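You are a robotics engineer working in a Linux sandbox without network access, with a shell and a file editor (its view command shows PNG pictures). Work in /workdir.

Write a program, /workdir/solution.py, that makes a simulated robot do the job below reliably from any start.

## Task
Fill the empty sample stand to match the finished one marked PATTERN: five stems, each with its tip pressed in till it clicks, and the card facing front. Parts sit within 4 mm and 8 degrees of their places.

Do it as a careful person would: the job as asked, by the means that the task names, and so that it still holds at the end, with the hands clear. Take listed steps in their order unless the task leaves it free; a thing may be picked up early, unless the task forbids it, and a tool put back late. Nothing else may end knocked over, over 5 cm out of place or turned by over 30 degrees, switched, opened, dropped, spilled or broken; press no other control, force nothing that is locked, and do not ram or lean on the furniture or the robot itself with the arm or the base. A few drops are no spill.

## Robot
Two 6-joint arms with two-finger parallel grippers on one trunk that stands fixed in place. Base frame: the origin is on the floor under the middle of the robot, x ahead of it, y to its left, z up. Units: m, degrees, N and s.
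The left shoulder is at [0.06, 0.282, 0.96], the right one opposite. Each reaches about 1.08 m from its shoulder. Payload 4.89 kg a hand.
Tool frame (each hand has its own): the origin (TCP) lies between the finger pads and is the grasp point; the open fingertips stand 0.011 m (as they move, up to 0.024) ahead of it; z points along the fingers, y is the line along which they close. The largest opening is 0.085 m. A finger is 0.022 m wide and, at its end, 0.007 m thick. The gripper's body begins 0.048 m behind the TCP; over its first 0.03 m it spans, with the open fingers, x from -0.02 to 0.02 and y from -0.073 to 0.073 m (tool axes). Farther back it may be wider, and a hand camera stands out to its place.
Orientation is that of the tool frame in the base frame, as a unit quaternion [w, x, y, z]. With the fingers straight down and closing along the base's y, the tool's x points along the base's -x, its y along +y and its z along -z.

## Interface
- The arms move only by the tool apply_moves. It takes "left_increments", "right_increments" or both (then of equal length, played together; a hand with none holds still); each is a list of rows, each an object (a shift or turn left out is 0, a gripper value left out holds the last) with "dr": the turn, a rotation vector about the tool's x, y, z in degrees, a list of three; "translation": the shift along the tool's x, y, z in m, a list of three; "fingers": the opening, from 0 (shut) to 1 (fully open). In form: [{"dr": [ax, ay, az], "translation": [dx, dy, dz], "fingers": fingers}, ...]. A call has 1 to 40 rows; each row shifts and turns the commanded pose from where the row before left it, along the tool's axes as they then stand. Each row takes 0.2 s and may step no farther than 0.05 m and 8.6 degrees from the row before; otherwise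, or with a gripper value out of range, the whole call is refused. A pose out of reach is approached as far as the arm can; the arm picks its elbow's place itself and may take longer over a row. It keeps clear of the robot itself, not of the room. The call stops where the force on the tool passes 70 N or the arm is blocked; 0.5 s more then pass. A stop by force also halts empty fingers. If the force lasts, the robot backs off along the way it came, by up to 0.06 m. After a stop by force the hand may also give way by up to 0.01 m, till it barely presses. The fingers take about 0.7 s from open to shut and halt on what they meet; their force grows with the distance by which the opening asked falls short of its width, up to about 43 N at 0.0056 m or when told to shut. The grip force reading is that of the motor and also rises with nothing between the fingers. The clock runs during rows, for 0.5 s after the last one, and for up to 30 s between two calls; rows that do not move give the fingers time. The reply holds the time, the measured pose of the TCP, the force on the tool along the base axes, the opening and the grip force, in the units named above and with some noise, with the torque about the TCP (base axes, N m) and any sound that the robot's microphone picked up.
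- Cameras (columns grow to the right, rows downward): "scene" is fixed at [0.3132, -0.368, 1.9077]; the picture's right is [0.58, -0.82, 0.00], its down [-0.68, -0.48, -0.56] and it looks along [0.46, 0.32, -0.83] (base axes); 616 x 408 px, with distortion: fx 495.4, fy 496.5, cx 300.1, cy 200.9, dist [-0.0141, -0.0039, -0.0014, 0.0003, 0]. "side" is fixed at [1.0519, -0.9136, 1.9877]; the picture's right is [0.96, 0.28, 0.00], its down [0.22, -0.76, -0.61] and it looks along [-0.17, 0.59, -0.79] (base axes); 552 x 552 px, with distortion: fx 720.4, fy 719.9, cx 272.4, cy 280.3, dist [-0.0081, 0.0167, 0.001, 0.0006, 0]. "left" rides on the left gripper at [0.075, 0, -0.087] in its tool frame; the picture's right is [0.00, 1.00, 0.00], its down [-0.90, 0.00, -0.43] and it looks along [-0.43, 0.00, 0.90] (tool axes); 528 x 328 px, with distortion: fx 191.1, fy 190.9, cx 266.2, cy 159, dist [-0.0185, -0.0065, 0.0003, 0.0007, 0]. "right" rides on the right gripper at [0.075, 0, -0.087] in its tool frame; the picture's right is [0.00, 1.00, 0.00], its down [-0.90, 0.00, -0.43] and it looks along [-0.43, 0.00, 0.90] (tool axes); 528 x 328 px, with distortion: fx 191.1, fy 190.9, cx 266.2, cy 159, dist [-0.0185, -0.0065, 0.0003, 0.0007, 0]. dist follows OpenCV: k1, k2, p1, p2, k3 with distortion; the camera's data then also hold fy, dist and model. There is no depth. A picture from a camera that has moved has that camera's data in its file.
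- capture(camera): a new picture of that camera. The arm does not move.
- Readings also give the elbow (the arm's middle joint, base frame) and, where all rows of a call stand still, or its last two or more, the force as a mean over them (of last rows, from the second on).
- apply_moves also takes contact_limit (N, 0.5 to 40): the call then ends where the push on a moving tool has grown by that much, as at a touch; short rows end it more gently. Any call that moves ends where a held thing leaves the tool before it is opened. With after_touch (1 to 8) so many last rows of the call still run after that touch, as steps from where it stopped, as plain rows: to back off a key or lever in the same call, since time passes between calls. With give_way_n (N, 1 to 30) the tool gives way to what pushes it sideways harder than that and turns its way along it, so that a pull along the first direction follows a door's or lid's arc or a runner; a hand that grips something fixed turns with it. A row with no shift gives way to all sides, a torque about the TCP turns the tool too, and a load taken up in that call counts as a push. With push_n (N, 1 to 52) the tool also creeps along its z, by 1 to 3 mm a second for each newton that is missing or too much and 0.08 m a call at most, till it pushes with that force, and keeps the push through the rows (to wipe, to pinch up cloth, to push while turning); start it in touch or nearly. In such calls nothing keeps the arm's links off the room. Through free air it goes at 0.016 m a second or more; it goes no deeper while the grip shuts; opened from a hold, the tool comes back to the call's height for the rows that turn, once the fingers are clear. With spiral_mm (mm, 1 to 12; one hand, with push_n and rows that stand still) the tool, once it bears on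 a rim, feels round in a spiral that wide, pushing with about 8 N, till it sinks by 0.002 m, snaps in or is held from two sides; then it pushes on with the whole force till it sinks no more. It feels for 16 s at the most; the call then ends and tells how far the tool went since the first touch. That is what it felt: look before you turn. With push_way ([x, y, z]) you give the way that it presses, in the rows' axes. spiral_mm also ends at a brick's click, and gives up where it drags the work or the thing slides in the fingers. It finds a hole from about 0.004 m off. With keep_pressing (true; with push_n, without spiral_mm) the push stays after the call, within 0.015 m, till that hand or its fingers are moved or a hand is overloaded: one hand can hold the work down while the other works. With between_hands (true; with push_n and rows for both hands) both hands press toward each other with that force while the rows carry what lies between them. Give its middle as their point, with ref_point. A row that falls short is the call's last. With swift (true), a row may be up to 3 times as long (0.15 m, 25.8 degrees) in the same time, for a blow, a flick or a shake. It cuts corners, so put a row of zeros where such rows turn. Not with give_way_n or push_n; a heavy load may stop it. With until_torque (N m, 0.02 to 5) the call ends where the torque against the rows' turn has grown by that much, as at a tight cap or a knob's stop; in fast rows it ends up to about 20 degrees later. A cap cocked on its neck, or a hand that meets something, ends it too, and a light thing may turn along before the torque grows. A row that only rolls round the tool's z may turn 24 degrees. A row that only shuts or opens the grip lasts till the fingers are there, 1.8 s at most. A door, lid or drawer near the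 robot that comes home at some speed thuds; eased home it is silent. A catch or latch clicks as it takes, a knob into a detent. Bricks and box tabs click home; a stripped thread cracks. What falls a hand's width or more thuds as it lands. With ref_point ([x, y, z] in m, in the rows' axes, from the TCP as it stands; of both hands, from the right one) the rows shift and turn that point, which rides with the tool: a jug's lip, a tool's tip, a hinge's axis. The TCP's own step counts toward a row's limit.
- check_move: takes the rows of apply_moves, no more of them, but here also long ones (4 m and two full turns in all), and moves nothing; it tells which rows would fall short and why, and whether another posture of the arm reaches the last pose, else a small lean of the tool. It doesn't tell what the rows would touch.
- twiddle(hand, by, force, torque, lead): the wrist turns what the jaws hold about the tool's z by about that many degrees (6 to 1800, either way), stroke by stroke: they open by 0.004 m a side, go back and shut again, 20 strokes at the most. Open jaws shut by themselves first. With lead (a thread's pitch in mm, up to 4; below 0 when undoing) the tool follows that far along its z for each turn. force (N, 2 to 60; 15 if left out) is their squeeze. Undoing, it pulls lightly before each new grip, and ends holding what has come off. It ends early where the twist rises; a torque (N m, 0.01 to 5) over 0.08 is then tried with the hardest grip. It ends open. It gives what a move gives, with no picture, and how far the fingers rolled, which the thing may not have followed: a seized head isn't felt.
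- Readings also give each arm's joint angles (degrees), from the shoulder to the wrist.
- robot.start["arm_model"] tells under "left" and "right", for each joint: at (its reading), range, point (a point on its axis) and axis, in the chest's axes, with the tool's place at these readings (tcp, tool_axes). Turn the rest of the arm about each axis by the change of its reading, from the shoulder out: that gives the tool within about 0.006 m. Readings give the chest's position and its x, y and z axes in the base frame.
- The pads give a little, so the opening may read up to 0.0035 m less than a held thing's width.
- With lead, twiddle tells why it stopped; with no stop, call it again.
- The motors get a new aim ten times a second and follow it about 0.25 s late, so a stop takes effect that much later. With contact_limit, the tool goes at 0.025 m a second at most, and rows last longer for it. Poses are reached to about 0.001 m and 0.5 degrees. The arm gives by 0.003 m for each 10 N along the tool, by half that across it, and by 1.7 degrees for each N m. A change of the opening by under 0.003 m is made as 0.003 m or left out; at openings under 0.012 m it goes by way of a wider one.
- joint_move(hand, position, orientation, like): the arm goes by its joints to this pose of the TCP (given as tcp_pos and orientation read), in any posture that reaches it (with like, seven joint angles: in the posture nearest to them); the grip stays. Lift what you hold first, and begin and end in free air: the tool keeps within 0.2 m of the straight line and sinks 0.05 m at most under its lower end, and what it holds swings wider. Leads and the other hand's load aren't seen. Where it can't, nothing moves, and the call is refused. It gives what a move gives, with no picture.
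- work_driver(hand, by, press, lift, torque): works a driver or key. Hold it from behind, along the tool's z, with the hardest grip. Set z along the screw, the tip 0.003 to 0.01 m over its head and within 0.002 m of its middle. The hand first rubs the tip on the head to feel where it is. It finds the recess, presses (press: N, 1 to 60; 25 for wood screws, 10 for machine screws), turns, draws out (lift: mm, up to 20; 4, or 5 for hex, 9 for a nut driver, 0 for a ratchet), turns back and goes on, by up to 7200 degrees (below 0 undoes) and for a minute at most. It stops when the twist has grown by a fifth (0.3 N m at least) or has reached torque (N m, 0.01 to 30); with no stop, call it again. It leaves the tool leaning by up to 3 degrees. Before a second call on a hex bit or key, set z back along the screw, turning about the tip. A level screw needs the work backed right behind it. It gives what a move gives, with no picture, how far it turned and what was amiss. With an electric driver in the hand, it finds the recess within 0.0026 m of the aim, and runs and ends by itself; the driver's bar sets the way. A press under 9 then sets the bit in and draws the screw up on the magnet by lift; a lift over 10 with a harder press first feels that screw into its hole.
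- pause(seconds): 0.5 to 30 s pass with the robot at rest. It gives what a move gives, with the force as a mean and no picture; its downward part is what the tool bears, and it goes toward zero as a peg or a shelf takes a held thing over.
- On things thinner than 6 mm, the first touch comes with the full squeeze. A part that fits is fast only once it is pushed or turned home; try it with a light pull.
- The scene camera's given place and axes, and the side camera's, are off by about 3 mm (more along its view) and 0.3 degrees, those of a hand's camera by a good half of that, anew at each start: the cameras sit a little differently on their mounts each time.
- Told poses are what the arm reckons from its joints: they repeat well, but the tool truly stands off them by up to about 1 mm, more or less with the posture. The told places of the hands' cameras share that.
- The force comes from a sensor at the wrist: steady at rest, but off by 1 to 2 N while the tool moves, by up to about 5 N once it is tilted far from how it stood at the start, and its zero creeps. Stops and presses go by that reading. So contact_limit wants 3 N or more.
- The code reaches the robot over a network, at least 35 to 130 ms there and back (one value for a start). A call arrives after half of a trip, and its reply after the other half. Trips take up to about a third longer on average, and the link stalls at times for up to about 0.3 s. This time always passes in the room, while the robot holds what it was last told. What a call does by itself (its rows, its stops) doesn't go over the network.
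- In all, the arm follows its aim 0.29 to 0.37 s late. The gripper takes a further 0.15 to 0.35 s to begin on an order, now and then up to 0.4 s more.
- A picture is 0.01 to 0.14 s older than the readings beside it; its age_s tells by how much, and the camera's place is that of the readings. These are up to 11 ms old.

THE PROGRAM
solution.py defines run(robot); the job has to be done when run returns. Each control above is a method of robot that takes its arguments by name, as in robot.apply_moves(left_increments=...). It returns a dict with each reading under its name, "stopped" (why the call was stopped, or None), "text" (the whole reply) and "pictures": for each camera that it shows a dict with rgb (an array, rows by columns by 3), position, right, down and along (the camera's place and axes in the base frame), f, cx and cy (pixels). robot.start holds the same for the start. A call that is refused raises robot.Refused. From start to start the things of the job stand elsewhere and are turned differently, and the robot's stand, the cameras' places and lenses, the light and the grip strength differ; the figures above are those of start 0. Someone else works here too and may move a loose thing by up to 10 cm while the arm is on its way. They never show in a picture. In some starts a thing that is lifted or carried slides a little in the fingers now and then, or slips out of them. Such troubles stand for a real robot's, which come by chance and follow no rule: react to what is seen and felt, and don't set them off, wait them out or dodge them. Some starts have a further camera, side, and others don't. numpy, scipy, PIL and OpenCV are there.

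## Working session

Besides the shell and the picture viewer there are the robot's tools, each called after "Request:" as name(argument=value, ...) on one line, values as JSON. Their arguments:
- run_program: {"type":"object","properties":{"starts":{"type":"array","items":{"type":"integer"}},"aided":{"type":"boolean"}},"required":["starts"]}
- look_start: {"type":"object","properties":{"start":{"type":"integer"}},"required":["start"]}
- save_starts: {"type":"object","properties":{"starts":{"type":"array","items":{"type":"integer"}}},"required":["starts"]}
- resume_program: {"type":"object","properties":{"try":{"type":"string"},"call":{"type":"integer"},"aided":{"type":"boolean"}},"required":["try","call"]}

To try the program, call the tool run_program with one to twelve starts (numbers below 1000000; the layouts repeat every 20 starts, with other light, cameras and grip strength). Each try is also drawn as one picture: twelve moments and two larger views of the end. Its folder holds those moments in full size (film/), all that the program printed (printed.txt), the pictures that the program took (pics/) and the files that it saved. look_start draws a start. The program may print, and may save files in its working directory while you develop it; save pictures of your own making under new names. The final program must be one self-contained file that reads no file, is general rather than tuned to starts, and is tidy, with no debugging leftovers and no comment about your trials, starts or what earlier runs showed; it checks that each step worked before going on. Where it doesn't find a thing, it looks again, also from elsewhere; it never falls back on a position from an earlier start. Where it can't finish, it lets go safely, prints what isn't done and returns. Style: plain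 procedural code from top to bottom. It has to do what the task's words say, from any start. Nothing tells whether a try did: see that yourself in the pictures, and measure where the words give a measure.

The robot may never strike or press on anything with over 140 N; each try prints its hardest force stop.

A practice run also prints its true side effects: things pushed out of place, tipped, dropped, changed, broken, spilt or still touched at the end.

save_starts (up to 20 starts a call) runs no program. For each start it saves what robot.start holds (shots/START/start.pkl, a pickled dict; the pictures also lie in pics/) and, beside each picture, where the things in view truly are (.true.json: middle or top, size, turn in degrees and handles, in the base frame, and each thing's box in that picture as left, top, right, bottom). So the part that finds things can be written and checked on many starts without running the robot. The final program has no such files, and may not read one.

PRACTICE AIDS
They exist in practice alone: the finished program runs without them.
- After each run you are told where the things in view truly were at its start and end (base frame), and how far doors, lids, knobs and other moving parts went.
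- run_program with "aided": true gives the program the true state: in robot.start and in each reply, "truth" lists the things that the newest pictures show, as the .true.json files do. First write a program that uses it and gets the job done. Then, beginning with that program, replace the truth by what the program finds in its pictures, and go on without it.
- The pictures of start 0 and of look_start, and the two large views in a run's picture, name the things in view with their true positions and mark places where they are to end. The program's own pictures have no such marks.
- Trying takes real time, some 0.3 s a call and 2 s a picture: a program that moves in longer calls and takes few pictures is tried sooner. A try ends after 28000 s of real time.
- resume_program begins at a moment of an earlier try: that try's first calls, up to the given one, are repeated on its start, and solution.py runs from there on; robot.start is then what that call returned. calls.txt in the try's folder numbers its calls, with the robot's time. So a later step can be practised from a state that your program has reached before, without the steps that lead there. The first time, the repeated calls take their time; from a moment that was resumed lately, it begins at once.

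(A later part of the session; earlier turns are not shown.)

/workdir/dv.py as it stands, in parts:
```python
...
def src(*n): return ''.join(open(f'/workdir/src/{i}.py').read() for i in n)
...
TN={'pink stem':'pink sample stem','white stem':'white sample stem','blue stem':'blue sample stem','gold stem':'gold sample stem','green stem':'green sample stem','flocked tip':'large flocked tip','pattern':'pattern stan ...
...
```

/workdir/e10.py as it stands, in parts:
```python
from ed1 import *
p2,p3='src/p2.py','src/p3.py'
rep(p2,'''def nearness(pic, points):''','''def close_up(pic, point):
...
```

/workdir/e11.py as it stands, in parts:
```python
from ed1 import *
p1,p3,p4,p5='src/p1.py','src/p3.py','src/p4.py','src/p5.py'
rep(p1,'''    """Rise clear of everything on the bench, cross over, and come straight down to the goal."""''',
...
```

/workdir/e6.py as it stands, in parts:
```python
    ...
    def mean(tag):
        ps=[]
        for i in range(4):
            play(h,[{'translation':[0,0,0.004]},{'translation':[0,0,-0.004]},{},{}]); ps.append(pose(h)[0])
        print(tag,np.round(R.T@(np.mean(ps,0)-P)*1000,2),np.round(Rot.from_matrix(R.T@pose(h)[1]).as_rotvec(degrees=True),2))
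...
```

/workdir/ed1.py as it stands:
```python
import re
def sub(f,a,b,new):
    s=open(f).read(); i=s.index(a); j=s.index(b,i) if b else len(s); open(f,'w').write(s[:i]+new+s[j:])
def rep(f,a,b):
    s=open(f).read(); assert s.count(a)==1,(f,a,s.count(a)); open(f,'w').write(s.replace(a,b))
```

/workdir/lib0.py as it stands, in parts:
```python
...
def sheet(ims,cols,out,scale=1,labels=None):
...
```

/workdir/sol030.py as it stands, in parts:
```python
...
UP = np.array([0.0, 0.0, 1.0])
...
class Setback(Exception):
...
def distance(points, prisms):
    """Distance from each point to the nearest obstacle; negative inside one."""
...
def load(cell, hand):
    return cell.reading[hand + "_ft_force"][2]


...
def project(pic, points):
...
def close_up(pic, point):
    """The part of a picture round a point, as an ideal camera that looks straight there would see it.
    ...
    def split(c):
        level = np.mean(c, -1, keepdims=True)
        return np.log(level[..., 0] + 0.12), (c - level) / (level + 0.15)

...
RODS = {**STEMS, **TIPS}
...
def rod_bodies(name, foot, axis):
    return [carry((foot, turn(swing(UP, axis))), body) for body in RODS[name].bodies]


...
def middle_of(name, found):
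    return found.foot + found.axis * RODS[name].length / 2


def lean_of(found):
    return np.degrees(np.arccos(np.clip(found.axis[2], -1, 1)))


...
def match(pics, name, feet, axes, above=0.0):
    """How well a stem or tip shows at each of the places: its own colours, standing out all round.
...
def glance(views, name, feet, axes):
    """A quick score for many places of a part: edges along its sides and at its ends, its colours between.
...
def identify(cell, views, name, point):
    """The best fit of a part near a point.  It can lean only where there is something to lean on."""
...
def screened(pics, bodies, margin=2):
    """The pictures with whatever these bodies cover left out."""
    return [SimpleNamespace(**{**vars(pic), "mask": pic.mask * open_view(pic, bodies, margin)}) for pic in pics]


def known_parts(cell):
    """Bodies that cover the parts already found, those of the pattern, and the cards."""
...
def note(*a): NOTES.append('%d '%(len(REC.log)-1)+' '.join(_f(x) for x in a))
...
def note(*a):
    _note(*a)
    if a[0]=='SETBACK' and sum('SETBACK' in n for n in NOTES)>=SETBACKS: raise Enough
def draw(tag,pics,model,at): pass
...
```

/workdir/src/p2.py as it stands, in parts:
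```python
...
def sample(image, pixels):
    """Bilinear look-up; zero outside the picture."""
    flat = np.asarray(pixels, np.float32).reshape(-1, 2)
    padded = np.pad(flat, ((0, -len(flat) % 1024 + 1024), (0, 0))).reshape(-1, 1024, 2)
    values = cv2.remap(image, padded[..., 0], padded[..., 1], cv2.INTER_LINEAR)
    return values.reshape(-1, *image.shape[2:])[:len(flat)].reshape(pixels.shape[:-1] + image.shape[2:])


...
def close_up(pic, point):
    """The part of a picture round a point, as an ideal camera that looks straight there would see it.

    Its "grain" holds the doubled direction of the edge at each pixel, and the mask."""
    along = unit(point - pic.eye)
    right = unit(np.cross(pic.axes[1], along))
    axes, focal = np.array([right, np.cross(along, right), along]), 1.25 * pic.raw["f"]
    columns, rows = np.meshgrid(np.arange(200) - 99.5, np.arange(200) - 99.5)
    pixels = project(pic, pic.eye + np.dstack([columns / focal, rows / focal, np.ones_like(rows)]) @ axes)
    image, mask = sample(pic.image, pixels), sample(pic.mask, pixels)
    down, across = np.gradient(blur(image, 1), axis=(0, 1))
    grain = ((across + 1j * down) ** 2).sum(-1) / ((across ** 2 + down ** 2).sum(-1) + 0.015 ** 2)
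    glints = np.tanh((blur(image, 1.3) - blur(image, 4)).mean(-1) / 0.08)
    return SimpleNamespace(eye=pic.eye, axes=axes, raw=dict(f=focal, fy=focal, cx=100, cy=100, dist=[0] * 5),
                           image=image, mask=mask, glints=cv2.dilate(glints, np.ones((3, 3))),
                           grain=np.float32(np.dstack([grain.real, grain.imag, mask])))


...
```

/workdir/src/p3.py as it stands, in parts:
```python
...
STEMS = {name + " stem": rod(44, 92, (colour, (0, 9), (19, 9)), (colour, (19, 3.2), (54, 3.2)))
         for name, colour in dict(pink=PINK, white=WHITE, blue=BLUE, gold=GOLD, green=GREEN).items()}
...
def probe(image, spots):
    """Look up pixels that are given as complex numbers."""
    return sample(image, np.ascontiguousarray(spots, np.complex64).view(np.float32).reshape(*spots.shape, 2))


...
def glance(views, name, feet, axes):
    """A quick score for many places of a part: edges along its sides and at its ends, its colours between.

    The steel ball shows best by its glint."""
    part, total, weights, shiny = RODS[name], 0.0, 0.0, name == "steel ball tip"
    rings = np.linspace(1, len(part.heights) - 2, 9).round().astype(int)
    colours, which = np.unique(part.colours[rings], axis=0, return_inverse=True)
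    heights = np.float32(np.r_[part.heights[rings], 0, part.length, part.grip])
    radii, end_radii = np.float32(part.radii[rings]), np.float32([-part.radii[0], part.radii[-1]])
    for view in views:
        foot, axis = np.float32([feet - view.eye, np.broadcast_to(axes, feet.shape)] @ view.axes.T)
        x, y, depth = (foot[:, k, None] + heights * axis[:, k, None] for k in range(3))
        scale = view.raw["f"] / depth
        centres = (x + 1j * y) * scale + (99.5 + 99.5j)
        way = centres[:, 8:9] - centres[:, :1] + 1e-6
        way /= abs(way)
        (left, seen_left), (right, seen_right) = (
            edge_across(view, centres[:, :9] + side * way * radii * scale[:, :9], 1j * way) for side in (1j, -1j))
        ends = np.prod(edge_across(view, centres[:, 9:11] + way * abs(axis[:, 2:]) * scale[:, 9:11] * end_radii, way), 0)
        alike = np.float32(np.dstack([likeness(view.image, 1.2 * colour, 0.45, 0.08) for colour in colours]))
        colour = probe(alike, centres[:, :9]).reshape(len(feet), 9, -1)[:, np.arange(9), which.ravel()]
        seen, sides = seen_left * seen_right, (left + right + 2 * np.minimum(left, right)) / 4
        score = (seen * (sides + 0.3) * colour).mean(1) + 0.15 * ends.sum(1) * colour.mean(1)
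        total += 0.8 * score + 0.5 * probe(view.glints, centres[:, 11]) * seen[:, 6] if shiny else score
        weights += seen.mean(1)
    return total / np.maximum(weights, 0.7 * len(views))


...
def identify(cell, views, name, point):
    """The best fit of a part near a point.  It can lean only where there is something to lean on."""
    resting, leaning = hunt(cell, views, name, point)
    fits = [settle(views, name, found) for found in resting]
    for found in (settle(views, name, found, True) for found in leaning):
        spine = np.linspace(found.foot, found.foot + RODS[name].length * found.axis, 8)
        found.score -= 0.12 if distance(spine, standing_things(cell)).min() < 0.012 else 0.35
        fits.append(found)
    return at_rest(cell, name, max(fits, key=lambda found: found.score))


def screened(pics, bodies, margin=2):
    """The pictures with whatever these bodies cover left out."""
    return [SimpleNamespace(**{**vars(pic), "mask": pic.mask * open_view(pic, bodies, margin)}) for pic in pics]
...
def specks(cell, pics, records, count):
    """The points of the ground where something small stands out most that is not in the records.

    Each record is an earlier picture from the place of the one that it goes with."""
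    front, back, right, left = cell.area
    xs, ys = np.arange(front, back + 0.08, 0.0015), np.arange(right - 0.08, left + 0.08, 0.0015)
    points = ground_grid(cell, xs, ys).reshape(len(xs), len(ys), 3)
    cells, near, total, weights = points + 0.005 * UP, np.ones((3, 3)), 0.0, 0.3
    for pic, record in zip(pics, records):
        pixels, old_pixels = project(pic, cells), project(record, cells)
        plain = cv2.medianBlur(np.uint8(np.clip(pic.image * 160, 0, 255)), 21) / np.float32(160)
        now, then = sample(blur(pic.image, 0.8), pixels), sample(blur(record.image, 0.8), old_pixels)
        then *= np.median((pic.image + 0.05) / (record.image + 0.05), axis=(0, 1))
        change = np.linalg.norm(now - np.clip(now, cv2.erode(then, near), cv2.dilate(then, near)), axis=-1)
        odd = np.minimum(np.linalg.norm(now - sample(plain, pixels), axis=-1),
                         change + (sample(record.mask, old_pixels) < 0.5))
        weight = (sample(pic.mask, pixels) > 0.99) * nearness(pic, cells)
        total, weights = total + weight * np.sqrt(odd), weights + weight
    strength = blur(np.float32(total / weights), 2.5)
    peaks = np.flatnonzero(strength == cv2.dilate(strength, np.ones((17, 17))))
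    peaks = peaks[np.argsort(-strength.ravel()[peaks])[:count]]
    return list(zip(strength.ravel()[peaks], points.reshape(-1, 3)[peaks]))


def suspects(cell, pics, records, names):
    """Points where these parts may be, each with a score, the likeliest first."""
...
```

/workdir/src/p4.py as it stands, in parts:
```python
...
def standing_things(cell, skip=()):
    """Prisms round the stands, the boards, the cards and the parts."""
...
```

```bash
cd /workdir; sleep 120; cat mkset.log; cat > ds.py <<'E'
from rp import *
import copy
def prog(code=None):
    G={}; exec(compile(code or src('p1','p2','p3','p4','p5')+'\ndef note(*a): pass\ndef draw(*a): pass\n','sol','exec'),G); return G
def unpack(q):
    raw=dict(q['raw']); raw['rgb']=cv2.imread(raw['file'])[...,::-1].copy(); h,w=raw['rgb'].shape[:2]
    from types import SimpleNamespace
    return SimpleNamespace(**q['d'],raw=raw,image=np.float32(raw['rgb']/q['w']),mask=np.unpackbits(q['mask'])[:h*w].reshape(h,w).astype(np.float32))
def cases(kind,runs=('030',)):
    return [c for r in runs for f in sorted(glob.glob(f'runs/{r}*/set.pkl')) for c in pickle.load(open(f,'rb')) if c['kind']==kind]
def mk(c):
    from types import SimpleNamespace
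    cell=SimpleNamespace(**copy.deepcopy(c['cell'])); cell.records=[unpack(q) for q in c.get('records',[])]; return cell
def tr(c,n): return c['T'][TN.get(n,n)]
E
cat > t40.py <<'E'
from ds import *
G=prog(); ims=[];tags=[]
for c in cases('rescue'):
    cell=mk(c); n=c['name']; f=cell.parts[n]; m=G['middle_of'](n,f); t=tr(c,n); e=np.linalg.norm(m-t['centre'])
    p=G['plan_rescue'](cell,n)
    im=np.full((240,240,3),255,np.uint8)
    def px(q): return np.round(np.c_[120-(q[:,1]-m[1])*1600,120-(q[:,0]-m[0])*1600]).astype(np.int32)
    def poly(b,col,th=1): cv2.polylines(im,[cv2.convexHull(px(b))],True,col,th,cv2.LINE_AA)
    for k,s in cell.spots.items():
        for b in G['bodies_of'](cell,k,s): poly(b,(0,0,0))
    for k,q in cell.parts.items():
        for b in G['rod_bodies'](k,q.foot,q.axis): poly(b,(255,0,0) if k==n else (120,120,120))
    y=px(np.array([[cell.area[1],0,0]]))[0,1]; cv2.line(im,(0,y),(239,y),(255,160,0))
    if p:
        for b in G['pads'](G['finger_end'](p.width),p.width): poly(G['carry'](p.pose,b[b[:,2]>0]),(0,160,0),2); poly(G['carry'](p.pose,b),(0,200,0))
    ims.append(im); tags.append('%s:%d %s e%d z%d l%d'%(c['d'][-3:],c['i'],n[:3],e*1000,(m[2]-.75)*1000,G['lean_of'](f)))
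print(len(ims)); sheet(ims,6,'v/a.png',1,tags)
E
python3 t40.py
```

```text
runs/030_start161 36
runs/030_start160 53
runs/030_start163 16
runs/030_start165 37
runs/030_start166 21
runs/030_start177 11
runs/030_start179 61
Setback: the white stem slipped out of the fingers
Setback: the gold stem slipped out of the fingers
Setback: the right hand's move was cut short: stopped in row 15 (right hand): the held thing left the tool; the commanded pose is now the measured one
Setback: the mascara brush slipped out of the fingers
Setback: the silicone tip is no longer where it was
Setback: the flocked tip slipped out of the fingers
Setback: the flocked tip slipped out of the fingers
Setback: the steel ball tip slipped out of the fingers
Setback: the fingers did not get hold of the mascara brush
Setback: the fingers did not get hold of the mascara brush
Setback: the fingers did not get hold of the steel ball tip
Not done: mascara brush
Setback: the blue stem slipped out of the fingers
Setback: the blue stem slipped out of the fingers
Setback: the mascara brush slipped out of the fingers
Setback: the fingers did not get hold of the blue stem
Setback: the fingers did not get hold of the blue stem
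Setback: the fingers did not get hold of the blue stem
Setback: the fingers did not get hold of the blue stem
Not done: blue stem, mascara brush, flocked tip
Setback: the blue stem slipped out of the fingers
Setback: the silicone tip slipped out of the fingers
Setback: the silicone tip slipped out of the fingers
runs/030_start177 TypeError("'NoneType' object is not subscriptable")
Setback: the pink stem slipped out of the fingers
Setback: the fingers did not get hold of the pink stem
Setback: the white stem slipped out of the fingers
Setback: the green stem slipped out of the fingers
Setback: the fingers did not get hold of the pink stem
Setback: the fingers did not get hold of the pink stem
Setback: the pink stem is no longer where it was
Not done: pink stem, mascara brush
Setback: the gold stem slipped out of the fingers
Setback: the gold stem slipped out of the fingers
Setback: the green stem slipped out of the fingers
Setback: the silicone tip slipped out of the fingers
Setback: the place for the silicone tip is no longer where it was
Setback: the fingers did not get hold of the white stem
Setback: the flocked tip slipped out of the fingers
Setback: the flocked tip is no longer where it was
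Setback: the lip brush slipped out of the fingers
Setback: the lip brush slipped out of the fingers
Setback: the fingers did not get hold of the white stem
Setback: the fingers did not get hold of the white stem
Setback: the green stem slipped out of the fingers
Setback: the silicone tip slipped out of the fingers
Setback: the flocked tip slipped out of the fingers
The stand matches the pattern.
Setback: the pink stem slipped out of the fingers
Setback: the pink stem would not go in
Setback: the white stem slipped out of the fingers
Setback: the blue stem slipped out of the fingers
Setback: the green stem slipped out of the fingers
Setback: the lip brush slipped out of the fingers
Setback: the pink stem slipped out of the fingers
runs/030_start166 TypeError("'NoneType' object is not subscriptable")
Setback: the pink stem slipped out of the fingers
Setback: the pink stem slipped out of the fingers
Setback: the silicone tip slipped out of the fingers
Setback: the right hand's move was cut short: injected
Setback: the flocked tip slipped out of the fingers
Setback: the lip brush slipped out of the fingers
Setback: the right hand's move was cut short: injected
Setback: the mascara brush slipped out of the fingers
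Setback: the fingers did not get hold of the mascara brush
Setback: the lip brush slipped out of the fingers
Not done: mascara brush, flocked tip, lip brush
runs/030_start178 78
57
```

View /workdir/v/a.png

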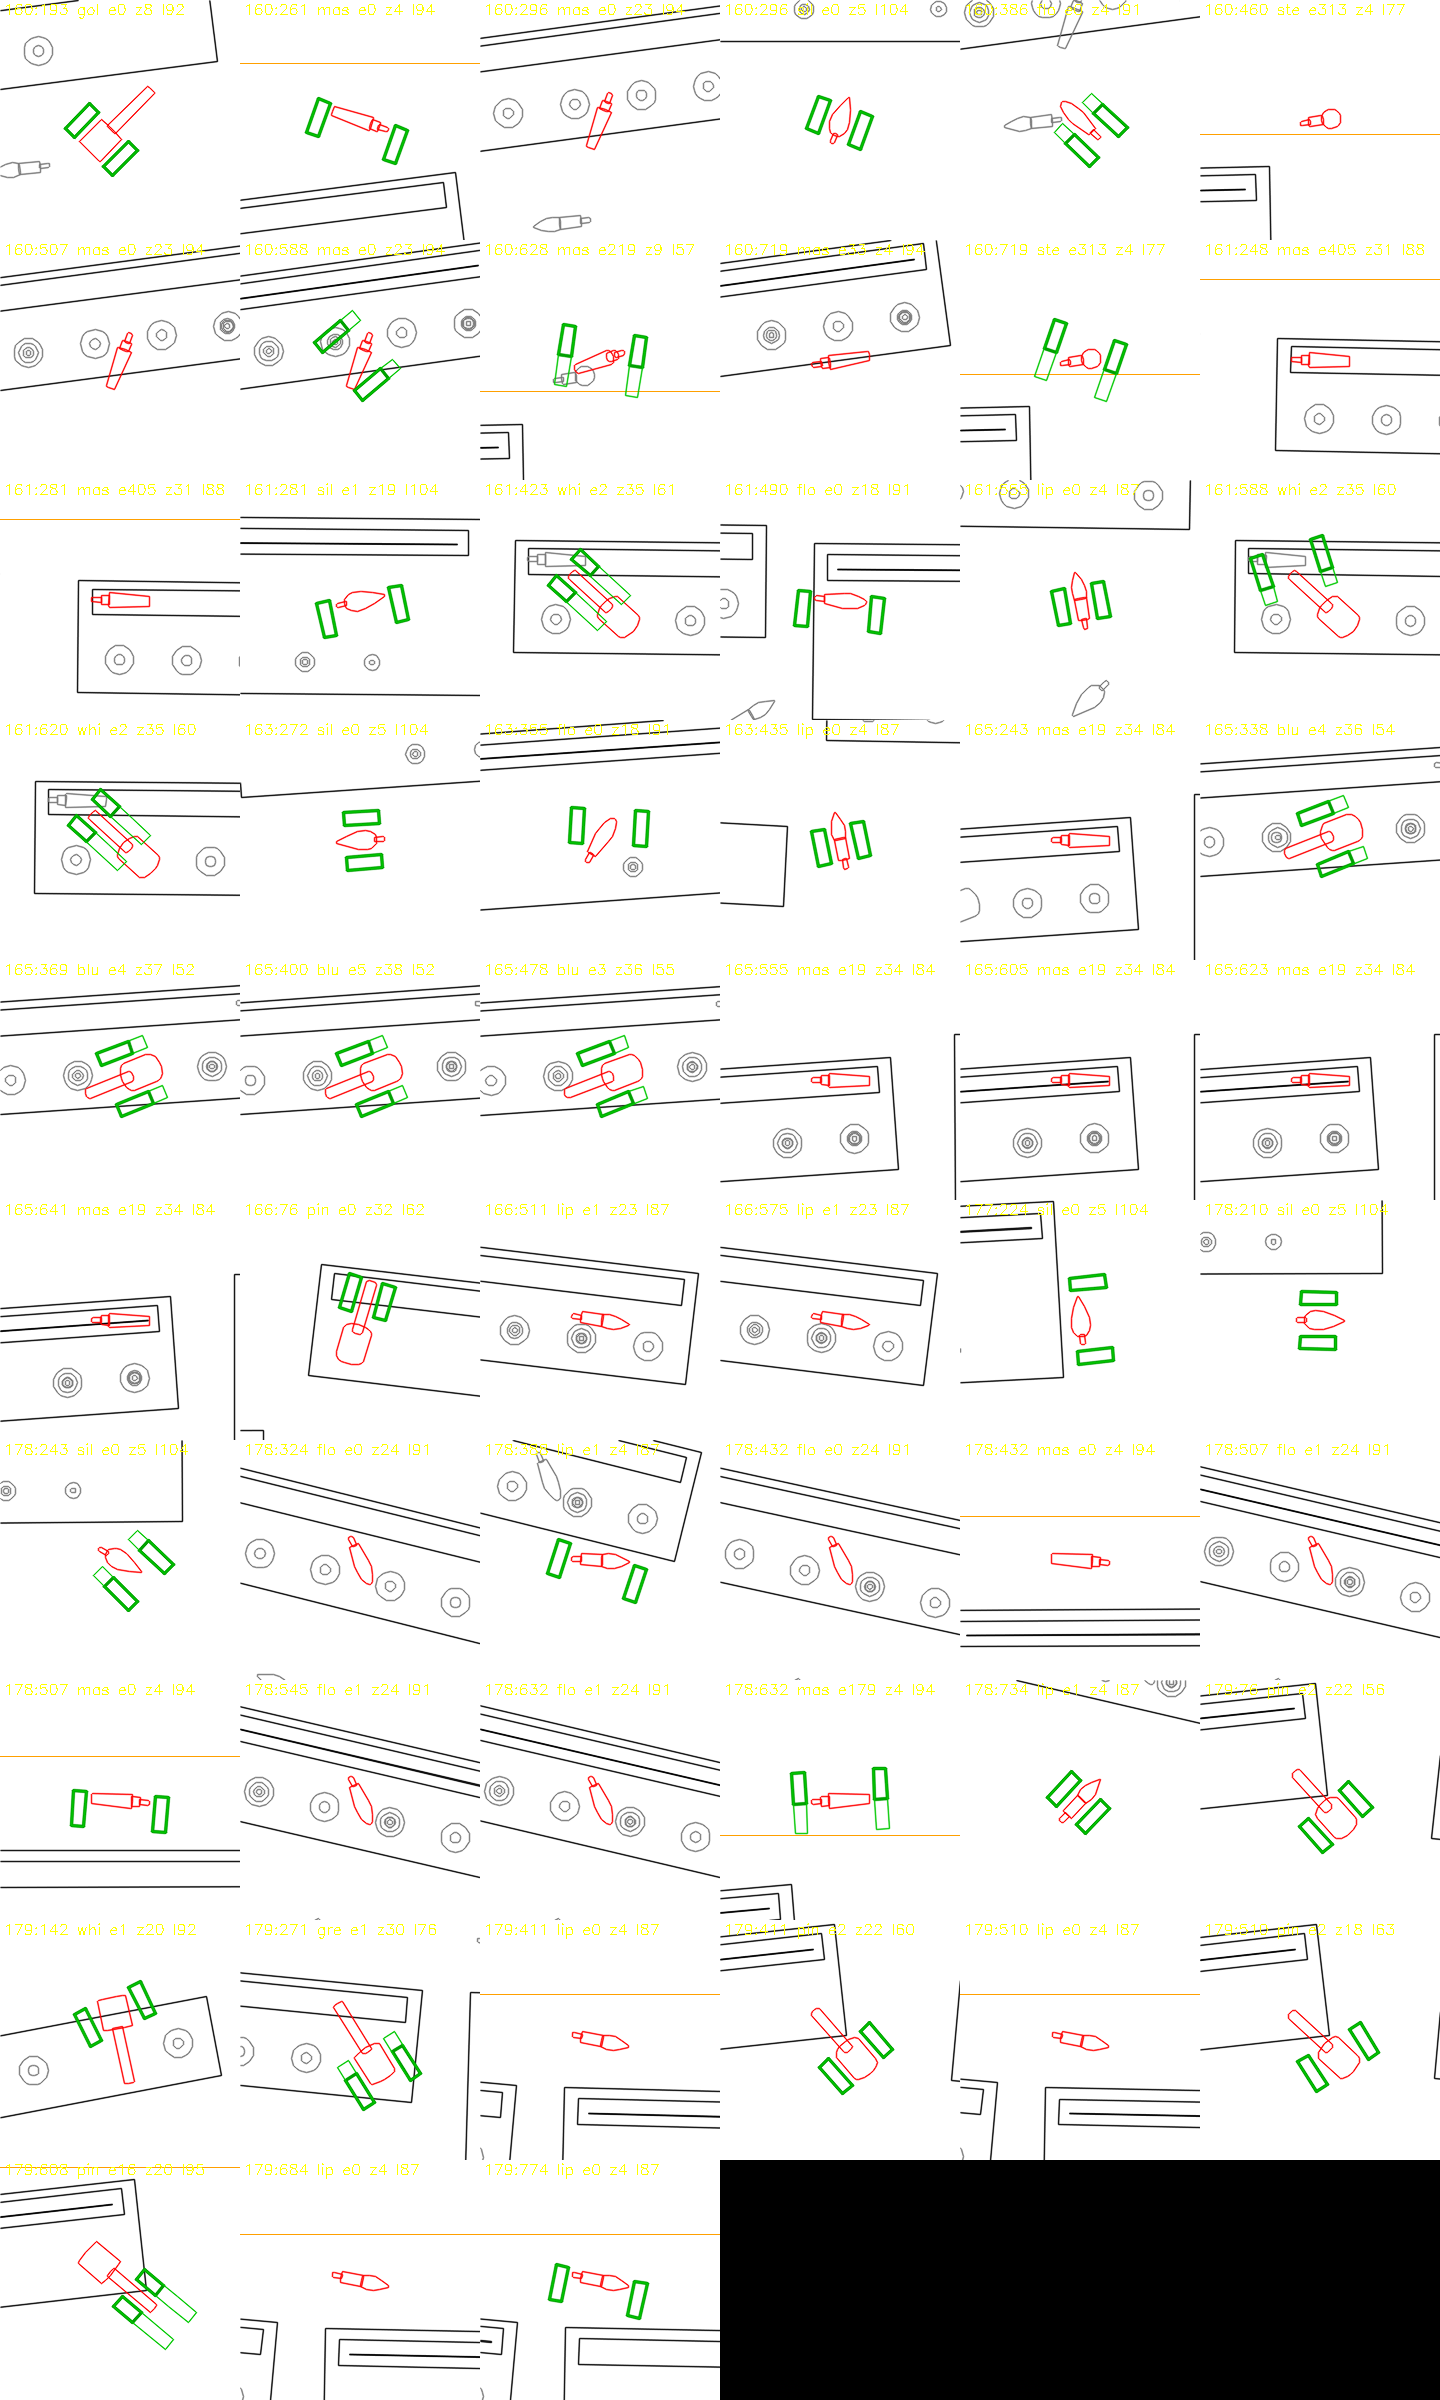

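```bash
cd /workdir; cat > t41.py <<'E'
from ds import *
import multiprocessing as mp
G=prog(); globals().update({k:v for k,v in G.items() if k not in('draw','__builtins__','__name__')})
C=[c for c in cases('inspect') if c['pics'] and c['lost']]
def one(k):
    c=C[k]; cell=mk(c); pics=[unpack(q) for q in c['pics']]; point=c['point']-0.008*UP; out=[]
    views=[close_up(p,point+0.01*UP) for p in screened(pics,known_parts(cell))]
    for n in c['lost']:
        f=identify(cell,views,n,point); m=middle_of(n,f); t=tr(c,n); L=RODS[n].length
        sl=glance(views,n,f.foot+np.outer([-0.8,0,0.8],f.axis*L),f.axis)
        spine=np.linspace(f.foot,f.foot+L*f.axis,8)
        pen=distance(spine,standing_things(cell)).min()
        out.append((c['d'][-3:],c['i'],n,len(pics),f.score,np.linalg.norm(m-t['centre']),np.hypot(*(point-t['centre'])[:2]),lean_of(f),t['tilt'],m[0]-cell.area[1],m[2]-.75,pen,*sl,f.nest))
    return out
if __name__=='__main__':
    cv2.setNumThreads(1)
    R=[r for o in mp.Pool(2).map(one,range(len(C)),1) for r in o]; pickle.dump(R,open('r41.pkl','wb'))
    print(len(C),len(R))
    def pr(r): print('%s:%d %s n%d s%.2f e%d d%d lean %d/%d x%d z%d pen%.1f slid %.2f %.2f %.2f'%(r[0],r[1],r[2][:3],r[3],r[4],r[5]*1e3,r[6]*1e3,r[7],r[8],r[9]*1e3,r[10]*1e3,r[11]*1e3,*r[12:15]),r[15] if r[15] is not None else '')
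    print('FALSE'); [pr(r) for r in R if r[5]>0.007 and r[4]>0.72]
    print('WEAK TRUE'); [pr(r) for r in R if (r[5]<=0.007 and r[4]<1.15) or (r[5]>0.007 and r[6]<0.02 and r[4]<=0.72)]
    T=np.array([r[12:15] for r in R if r[5]<=0.007]); print(len(T),'true slid pct',np.percentile(T[:,[0,2]].max(1),[50,90,100]),np.percentile(T[:,[0,2]].mean(1),[50,90,100]),'pen',np.percentile([r[11]*1e3 for r in R if r[5]<=0.007 and r[15] is None],[0,3,10]))
E
export OMP_NUM_THREADS=1 OPENBLAS_NUM_THREADS=1; time python3 t41.py
```

```text
170 190
FALSE
160:35 sil n3 s0.75 e306 d311 lean 104/104 x-205 z5 pen49.3 slid 0.04 0.14 0.00 
160:455 ste n1 s1.08 e457 d465 lean 77/80 x55 z4 pen66.0 slid 0.26 0.73 -0.19 
160:460 ste n2 s1.07 e313 d323 lean 77/80 x8 z4 pen33.2 slid 0.52 0.91 0.54 
160:617 mas n2 s1.03 e33 d14 lean 89/94 x-144 z5 pen-1.3 slid 0.38 0.90 0.36 
160:628 mas n2 s1.21 e219 d225 lean 57/94 x19 z9 pen1.9 slid 0.05 0.88 -0.03 
160:656 mas n2 s1.02 e33 d15 lean 94/94 x-144 z4 pen-0.2 slid 0.37 0.56 0.25 
160:659 mas n1 s0.91 e294 d306 lean 94/94 x66 z4 pen57.3 slid 0.20 0.28 0.01 
160:667 mas n3 s0.88 e219 d222 lean 129/94 x17 z14 pen4.1 slid 0.09 0.72 0.07 
160:673 mas n3 s0.85 e427 d418 lean 133/94 x-37 z25 pen-2.8 slid 0.36 0.73 0.12 
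160:752 ste n3 s1.09 e308 d310 lean 77/80 x29 z4 pen62.3 slid 0.27 0.91 0.12 
160:757 ste n2 s1.13 e315 d300 lean 77/80 x8 z4 pen32.5 slid 0.65 0.97 0.71 
160:761 ste n2 s0.88 e167 d138 lean 77/80 x-1 z4 pen70.4 slid 0.22 0.60 0.41 
161:35 sil n3 s0.74 e324 d324 lean 104/104 x-159 z5 pen26.7 slid 0.03 0.24 -0.03 
161:47 mas n2 s1.23 e405 d445 lean 88/94 x-50 z31 pen0.5 slid 0.03 0.94 0.52 
165:243 mas n3 s1.10 e19 d12 lean 84/94 x-82 z34 pen2.0 slid 0.43 0.68 0.02 
165:438 blu n3 s0.96 e446 d405 lean 92/59 x7 z8 pen26.0 slid 0.38 0.71 0.67 
165:444 blu n3 s0.90 e446 d434 lean 92/59 x4 z8 pen24.4 slid 0.45 0.71 0.50 
165:450 blu n3 s0.95 e505 d523 lean 92/59 x48 z8 pen84.3 slid 0.11 0.70 0.11 
165:517 blu n3 s0.92 e466 d429 lean 92/59 x4 z8 pen37.6 slid 0.62 0.67 0.23 
165:521 blu n2 s0.84 e455 d443 lean 92/59 x6 z8 pen28.8 slid 0.41 0.54 0.21 
165:527 blu n3 s0.88 e459 d423 lean 92/59 x10 z8 pen31.3 slid 0.35 0.59 0.18 
166:265 blu n3 s0.95 e414 d405 lean 92/0 x86 z8 pen99.2 slid 0.31 0.66 -0.06 
178:35 mas n3 s0.79 e185 d196 lean 117/94 x-169 z11 pen-1.2 slid 0.32 0.47 0.09 
178:586 mas n3 s0.89 e12 d15 lean 94/94 x-102 z23 pen3.0 slid 0.35 0.63 0.37 
178:593 mas n3 s0.83 e52 d68 lean 94/94 x-78 z23 pen-5.2 slid 0.06 0.33 0.14 
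178:599 mas n3 s0.80 e365 d355 lean 38/94 x-57 z19 pen-2.7 slid 0.28 0.66 0.12 
178:632 mas n2 s1.27 e179 d144 lean 94/94 x22 z4 pen53.1 slid 0.03 0.71 0.04 
178:666 mas n2 s0.92 e168 d175 lean 120/94 x12 z15 pen44.7 slid 0.14 0.81 0.02 
178:674 mas n3 s0.79 e50 d67 lean 0/94 x-76 z37 pen-1.1 slid 0.15 0.23 0.03 
178:681 mas n3 s0.94 e104 d127 lean 94/94 x-110 z23 pen-4.6 slid 0.23 0.60 0.47 
178:715 mas n2 s1.13 e179 d143 lean 94/94 x23 z4 pen53.6 slid 0.00 0.51 0.00 
179:456 pin n3 s0.90 e18 d56 lean 108/62 x-72 z26 pen-9.0 slid -0.00 0.66 0.20 
179:548 pin n3 s0.86 e16 d56 lean 95/62 x-70 z20 pen-7.9 slid -0.00 0.57 0.17 
179:636 pin n3 s0.87 e19 d58 lean 90/62 x-68 z23 pen-6.6 slid 0.00 0.60 0.13 
WEAK TRUE
160:452 ste n3 s0.95 e1 d9 lean 77/80 x-119 z4 pen10.5 slid 0.23 0.83 -0.21 
160:623 mas n3 s1.00 e1 d6 lean 94/94 x-140 z23 pen3.7 slid 0.16 0.74 -0.00 
160:787 ste n3 s1.08 e2 d8 lean 77/80 x-119 z4 pen10.5 slid 0.23 0.90 -0.27 
92 true slid pct [0.073 0.188 0.254] [0.038 0.112 0.172] pen [-4.183 -3.139 -1.889]
real	1m5.147s
user	2m3.716s
sys	0m3.910s
```

```bash
cd /workdir; cat > t42.py <<'E'
from ds import *
G=prog(); globals().update({k:v for k,v in G.items() if k not in('draw','__builtins__','__name__')})
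C={'%s:%d'%(c['d'][-3:],c['i']):c for c in cases('inspect',sys.argv[1].split(','))}; ims=[];tags=[]
for a in sys.argv[2:]:
    key,n=a.rsplit(':',1); c=C[key]; n=next(k for k in RODS if k.startswith(n)); cell=mk(c); pics=[unpack(q) for q in c['pics']]; point=c['point']-0.008*UP
    views=[close_up(p,point+0.01*UP) for p in screened(pics,known_parts(cell))]
    f=identify(cell,views,n,point); t=tr(c,n); print(a,f.score,middle_of(n,f),t['centre'],t['tilt'],t.get('turn'))
    for v in (views+[None]*3)[:3]:
        if v is None: ims.append(np.zeros((360,360,3),np.uint8)); tags.append(''); continue
        v.raw['rgb']=np.uint8(255*np.clip(v.image/1.1,0,1)**0.55); im=draw(G,v,rod_bodies(n,f.foot,f.axis),scale=3)
        big=cv2.resize(v.mask,None,fx=3,fy=3); im[...,2]=np.where(big>0.5,im[...,2],np.maximum(im[...,2],150))
        cv2.circle(im,tuple(((project(v,np.array(t['centre']))+0.5)*3).astype(int)),2,(255,0,0),-1)
        ims.append(im[120:480,120:480]); tags.append(a)
sheet(ims,3,'v/a.png',1,tags)
E
python3 t42.py 030 165:243:mas 160:617:mas 178:586:mas
```

```text
165:243:mas 1.099021658652866 [ 0.892 -0.199  0.785] [0.878, -0.192, 0.773] 94 None
160:617:mas 1.0324866241251414 [ 0.829 -0.151  0.755] [0.833, -0.123, 0.773] 94 None
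178:586:mas 0.8924322946971792 [ 0.873 -0.07   0.774] [0.862, -0.077, 0.773] 94 None
```

View /workdir/v/a.png

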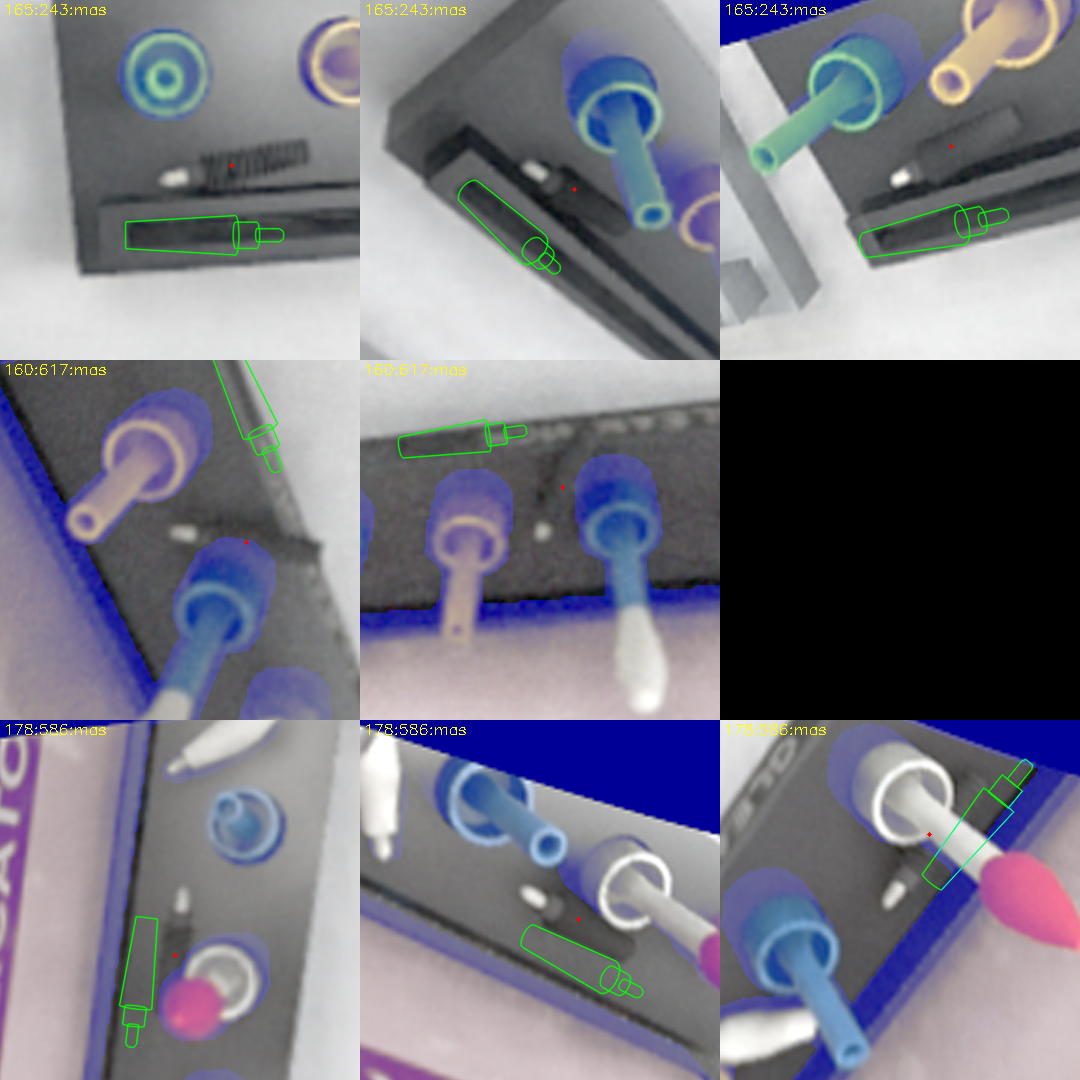

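```bash
cd /workdir; cat > e41.py <<'E'
from ed1 import *
f='src/p2.py'
rep(f,'''    Its "grain" holds the doubled direction of the edge at each pixel, and the mask."""''','''    Its "grain" holds the doubled direction of the edge at each pixel, and the mask; "glints" marks what is
    brighter than its surroundings, "dots" what is small and much brighter."""''')
rep(f,'''    return SimpleNamespace(eye=pic.eye, axes=axes,''','''    dots = np.tanh(cv2.morphologyEx(image.mean(-1), cv2.MORPH_TOPHAT, np.ones((9, 9))) / 0.3) * mask
    return SimpleNamespace(eye=pic.eye, axes=axes,''')
rep(f,'glints=cv2.dilate(glints, np.ones((3, 3))),','glints=cv2.dilate(glints, np.ones((3, 3))), dots=dots,')
f='src/p3.py'
rep(f,'''    The steel ball shows best by its glint."""
    part, total, weights, shiny = RODS[name], 0.0, 0.0, name == "steel ball tip"''','''    The steel ball shows best by its glint, the mascara brush on a black stand by its white shank."""
    part, total, weights = RODS[name], 0.0, 0.0''')
rep(f,'0, part.length, part.grip])','0, part.length, part.grip, 0.0035])')
rep(f,'''        total += 0.8 * score + 0.5 * probe(view.glints, centres[:, 11]) * seen[:, 6] if shiny else score
        weights += seen.mean(1)''','''        if name == "steel ball tip":
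            score = 0.8 * score + 0.5 * probe(view.glints, centres[:, 11]) * seen[:, 6]
        if name == "mascara brush":
            score += 0.6 * probe(view.dots, centres[:, 12]) * colour.mean(1)
        total, weights = total + score, weights + seen.mean(1)''')
rep(f,'''        fits.append(found)
    return at_rest''','''        fits.append(found)
    for found in fits:
        slid = found.foot + np.outer((-0.8, 0.8), RODS[name].length * found.axis)
        found.score -= max(glance(views, name, slid, found.axis).max() - 0.15, 0)
        found.score -= np.clip(15 * (middle_of(name, found)[0] - cell.area[1] + 0.005), 0, 0.55)
    return at_rest''')
rep(f,'''    """The best fit of a part near a point.  It can lean only where there is something to lean on."""''','''    """The best fit of a part near a point.

    It counts against a fit if it leans on nothing, runs on like an edge, or lies among the fixtures."""''')
rep(f,'np.arange(front, back + 0.08, 0.0015)','np.arange(front, back + 0.06, 0.0015)')
rep(f,'''change + (sample(record.mask, old_pixels) < 0.5))''','''change + (sample(record.mask, old_pixels) < 0.5) * (xs < back + 0.005)[:, None])''')
E
python3 e41.py; export OMP_NUM_THREADS=1 OPENBLAS_NUM_THREADS=1; time python3 t41.py
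cat > t43.py <<'E'
from ds import *
import multiprocessing as mp
G=prog(); globals().update({k:v for k,v in G.items() if k not in('draw','__builtins__','__name__')})
C=cases('suspects',sys.argv[1].split(','))
def one(k):
    c=C[k]; cell=mk(c); L=c['lost']; S=suspects(cell,[unpack(q) for q in c['pics']],cell.records,L); s='';got=set()
    for sc,p in S[:len(L)+3]:
        e,n=min((np.hypot(*(p-tr(c,n)['centre'])[:2]),n) for n in L); ok=e<(0.035 if n in STEMS else 0.025)
        s+=' %s %.2f(%s)'%(n[:3].upper() if ok else '---',sc,int(e*1000) if ok else '%.2f'%(p[0]-cell.area[1])); got|={n} if ok else set()
        if len(got)==len(L): break
    return None if '---' not in s else '%s:%d %s'%(c['d'][-3:],c['i'],s)+''.join(' MISS %s %.2f %.2f z%.3f'%(n[:3],tr(c,n)['centre'][0]-cell.area[1],*tr(c,n)['centre'][1:]) for n in L if n not in got)
if __name__=='__main__':
    cv2.setNumThreads(1); R=mp.Pool(2).map(one,range(len(C)),1); print(len(R)); [print(r) for r in R if r]
E
time python3 t43.py 030
```

```text
170 190
FALSE
160:35 mas n3 s0.77 e176 d181 lean 94/94 x-204 z4 pen49.7 slid 0.01 0.10 0.00 
160:35 sil n3 s0.75 e306 d311 lean 104/104 x-205 z5 pen49.3 slid 0.04 0.14 0.00 
160:628 mas n2 s0.96 e223 d225 lean 110/94 x16 z14 pen1.4 slid 0.11 1.19 0.04 
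161:35 sil n3 s0.74 e324 d324 lean 104/104 x-159 z5 pen26.7 slid 0.03 0.24 -0.03 
178:41 mas n3 s0.72 e318 d322 lean 94/94 x-211 z4 pen54.1 slid 0.01 0.09 0.01 
178:593 mas n3 s0.89 e52 d68 lean 94/94 x-78 z23 pen-5.2 slid 0.06 0.47 0.14 
178:632 mas n2 s0.87 e179 d144 lean 94/94 x22 z4 pen53.9 slid 0.04 0.78 0.02 
178:674 mas n3 s0.79 e50 d67 lean 0/94 x-76 z37 pen-1.1 slid 0.15 0.23 0.03 
178:681 mas n3 s0.87 e119 d127 lean 75/94 x-111 z31 pen-0.7 slid 0.26 0.87 0.13 
178:715 mas n2 s0.90 e179 d143 lean 94/94 x22 z4 pen54.5 slid 0.01 0.73 -0.01 
179:456 pin n3 s0.86 e18 d56 lean 108/62 x-72 z26 pen-9.0 slid -0.00 0.66 0.20 
179:548 pin n3 s0.84 e16 d56 lean 95/62 x-70 z20 pen-7.9 slid -0.00 0.57 0.17 
179:636 pin n3 s0.87 e19 d58 lean 90/62 x-68 z23 pen-6.6 slid 0.00 0.60 0.13 
WEAK TRUE
160:452 ste n3 s0.87 e1 d9 lean 77/80 x-119 z4 pen10.5 slid 0.23 0.83 -0.21 
160:617 mas n2 s1.08 e0 d14 lean 94/94 x-140 z23 pen3.7 slid 0.21 1.35 0.01 
160:656 mas n2 s1.01 e0 d15 lean 94/94 x-139 z23 pen3.7 slid 0.23 1.27 0.01 
160:787 ste n3 s1.00 e2 d8 lean 77/80 x-119 z4 pen10.5 slid 0.23 0.90 -0.27 
165:243 mas n3 s1.03 e0 d12 lean 94/94 x-96 z23 pen2.2 slid 0.36 1.16 0.23 
96 true slid pct [0.073 0.202 0.362] [0.042 0.119 0.294] pen [-4.183 -2.974 -1.657]
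81
160:446  --- 1.00(-0.01) STE 0.95(9)
160:693  --- 0.61(-0.12) --- 0.54(-0.11) --- 0.39(-0.18) --- 0.39(-0.18) MISS mas -0.14 -0.12 z0.773
160:743  --- 1.13(0.00) --- 1.01(-0.01) --- 0.81(-0.02) --- 0.79(-0.02) MISS ste -0.12 -0.24 z0.754
161:29  LIP 1.48(5) SIL 1.44(1) --- 0.67(-0.02) --- 0.57(-0.09) --- 0.54(-0.02) --- 0.52(-0.02) MISS mas -0.03 -0.35 z0.754
178:29  SIL 1.45(4) LIP 1.43(4) --- 0.61(-0.02) MAS 0.56(13)
178:627  --- 0.77(-0.00) --- 0.56(-0.02) --- 0.37(-0.17) --- 0.37(-0.18) MISS mas -0.11 -0.08 z0.773
178:661  --- 0.75(0.01) --- 0.55(0.01) --- 0.55(-0.01) --- 0.54(-0.02) MISS mas -0.11 -0.08 z0.773
178:710  --- 0.77(-0.00) --- 0.56(-0.02) --- 0.43(-0.16) --- 0.37(-0.17) MISS mas -0.11 -0.08 z0.773
178:781  --- 0.31(-0.07) --- 0.30(-0.01) --- 0.28(-0.02) --- 0.27(-0.05) MISS lip -0.31 -0.45 z0.004
178:812  --- 0.63(-0.31) --- 0.61(-0.30) --- 0.55(-0.30) --- 0.36(-0.18) MISS lip -0.31 -0.45 z0.004
178:854  --- 0.34(-0.07) --- 0.33(-0.01) --- 0.28(-0.05) --- 0.27(-0.02) MISS lip -0.31 -0.45 z0.004
178:891  --- 0.63(-0.31) --- 0.60(-0.30) --- 0.58(-0.30) --- 0.38(-0.17) MISS lip -0.31 -0.45 z0.004
178:933  --- 0.33(-0.07) --- 0.29(-0.01) --- 0.28(-0.02) --- 0.26(-0.05) MISS lip -0.31 -0.45 z0.004
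178:964  --- 0.64(-0.31) --- 0.59(-0.30) --- 0.38(-0.17) --- 0.36(-0.18) MISS lip -0.31 -0.45 z0.004
178:1006  --- 0.34(-0.07) --- 0.32(-0.01) --- 0.26(-0.02) --- 0.25(-0.05) MISS lip -0.31 -0.45 z0.004
178:1043  --- 0.67(-0.31) --- 0.59(-0.30) --- 0.57(-0.30) --- 0.51(-0.31) MISS lip -0.31 -0.45 z0.004
real	1m11.086s
user	2m15.450s
sys	0m4.007s

real	1m42.620s
user	3m3.191s
sys	0m17.100s
```

```bash
cd /workdir; cat > t44.py <<'E'
import glob,re,collections,numpy as np,sys
D=collections.defaultdict(list)
for r in sys.argv[1:]:
  for f in glob.glob(f'runs/{r}_start*/notes.txt'):
    for l in open(f):
        if m:=re.match(r'\d+ first (.*) \[.*\] (\S+)',l): D['first '+m[1]].append(float(m[2]))
        if m:=re.match(r'\d+ spot (.*) \[.*\] (\S+) (\S+)',l):
            if float(m[2]): D['spot '+m[1]].append(float(m[2]))
            D['support '+m[1]].append(float(m[3]))
        if re.match(r'\d+ pattern',l):
            for n,i,s in re.findall(r'\[(\w+) (\d) (\S+?)\]',l): D['pat '+n].append(float(s))
        if m:=re.match(r'\d+ held (\w+)\D* (-?[\d.]+) ',l): D['held '+m[1]].append(float(m[2]))
        if m:=re.match(r'\d+ goal (\w+)\D* (-?[\d.]+) ',l): D['goal '+m[1]].append(float(m[2]))
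for k in sorted(D): print(k,len(D[k]),np.round(np.sort(D[k])[:4],2),np.round(np.median(D[k]),2))
E
python3 t44.py 026 027 028 029 030
```

```text
first pattern 36 [1.7 1.7 1.7 1.7] 1.8
first stand 36 [0.61 0.69 0.7  0.73] 0.8
first stem board 36 [0.64 0.71 0.79 0.81] 1.1
first tip board 36 [0.4  0.62 0.65 0.75] 0.95
goal blue 25 [0.33 0.38 0.39 0.4 ] 0.54
goal card 15 [0.5  0.53 0.56 0.57] 0.66
goal flocked 23 [0.23 0.23 0.26 0.27] 0.42
goal gold 25 [0.36 0.37 0.38 0.43] 0.54
goal green 24 [0.34 0.43 0.46 0.46] 0.55
goal lip 20 [0.36 0.37 0.41 0.42] 0.45
goal mascara 13 [0.27 0.37 0.4  0.41] 0.44
goal pink 27 [0.14 0.42 0.43 0.45] 0.6
goal silicone 18 [0.06 0.27 0.28 0.32] 0.39
goal steel 19 [0.25 0.27 0.31 0.33] 0.4
goal white 28 [0.34 0.36 0.36 0.39] 0.55
held blue 48 [1.2 1.2 1.3 1.3] 1.3
held card 39 [0.69 0.76 0.78 0.78] 1.1
held flocked 52 [0.62 0.64 0.65 0.66] 0.95
held gold 47 [1.3 1.3 1.3 1.4] 1.4
held green 51 [1.2 1.2 1.2 1.3] 1.4
held lip 39 [0.74 0.76 0.78 0.79] 1.6
held mascara 25 [0.88 1.1  1.1  1.2 ] 1.5
held pink 52 [0.01 0.01 0.01 0.05] 1.6
held silicone 40 [0.5  0.52 0.54 0.55] 1.3
held steel 45 [0.59 0.59 0.63 0.64] 0.9
held white 54 [1.3 1.3 1.4 1.4] 1.5
pat blu 26 [0.32 0.47 0.47 0.48] 0.54
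pat flo 26 [0.66 0.68 0.68 0.69] 0.73
pat gol 26 [0.35 0.38 0.43 0.44] 0.48
pat gre 26 [0.38 0.42 0.48 0.48] 0.52
pat lip 26 [0.35 0.48 0.52 0.52] 0.56
pat mas 26 [0.19 0.3  0.37 0.37] 0.42
pat pin 26 [0.3  0.37 0.38 0.38] 0.44
pat sil 26 [0.66 0.67 0.71 0.71] 0.73
pat ste 26 [0.33 0.33 0.34 0.35] 0.41
pat whi 26 [0.34 0.42 0.42 0.45] 0.49
spot pattern 216 [1.9 1.9 1.9 1.9] 2.0
spot stand 216 [0.51 0.51 0.52 0.52] 0.61
spot stem board 126 [0.26 0.27 0.27 0.28] 0.97
spot tip board 161 [0.7  0.71 0.72 0.76] 0.94
support pattern 216 [0.47 0.48 0.48 0.49] 0.72
support stand 216 [0.46 0.47 0.49 0.49] 0.73
support stem board 216 [0.07 0.1  0.48 0.48] 0.86
support tip board 216 [0.37 0.38 0.38 0.39] 0.69
```

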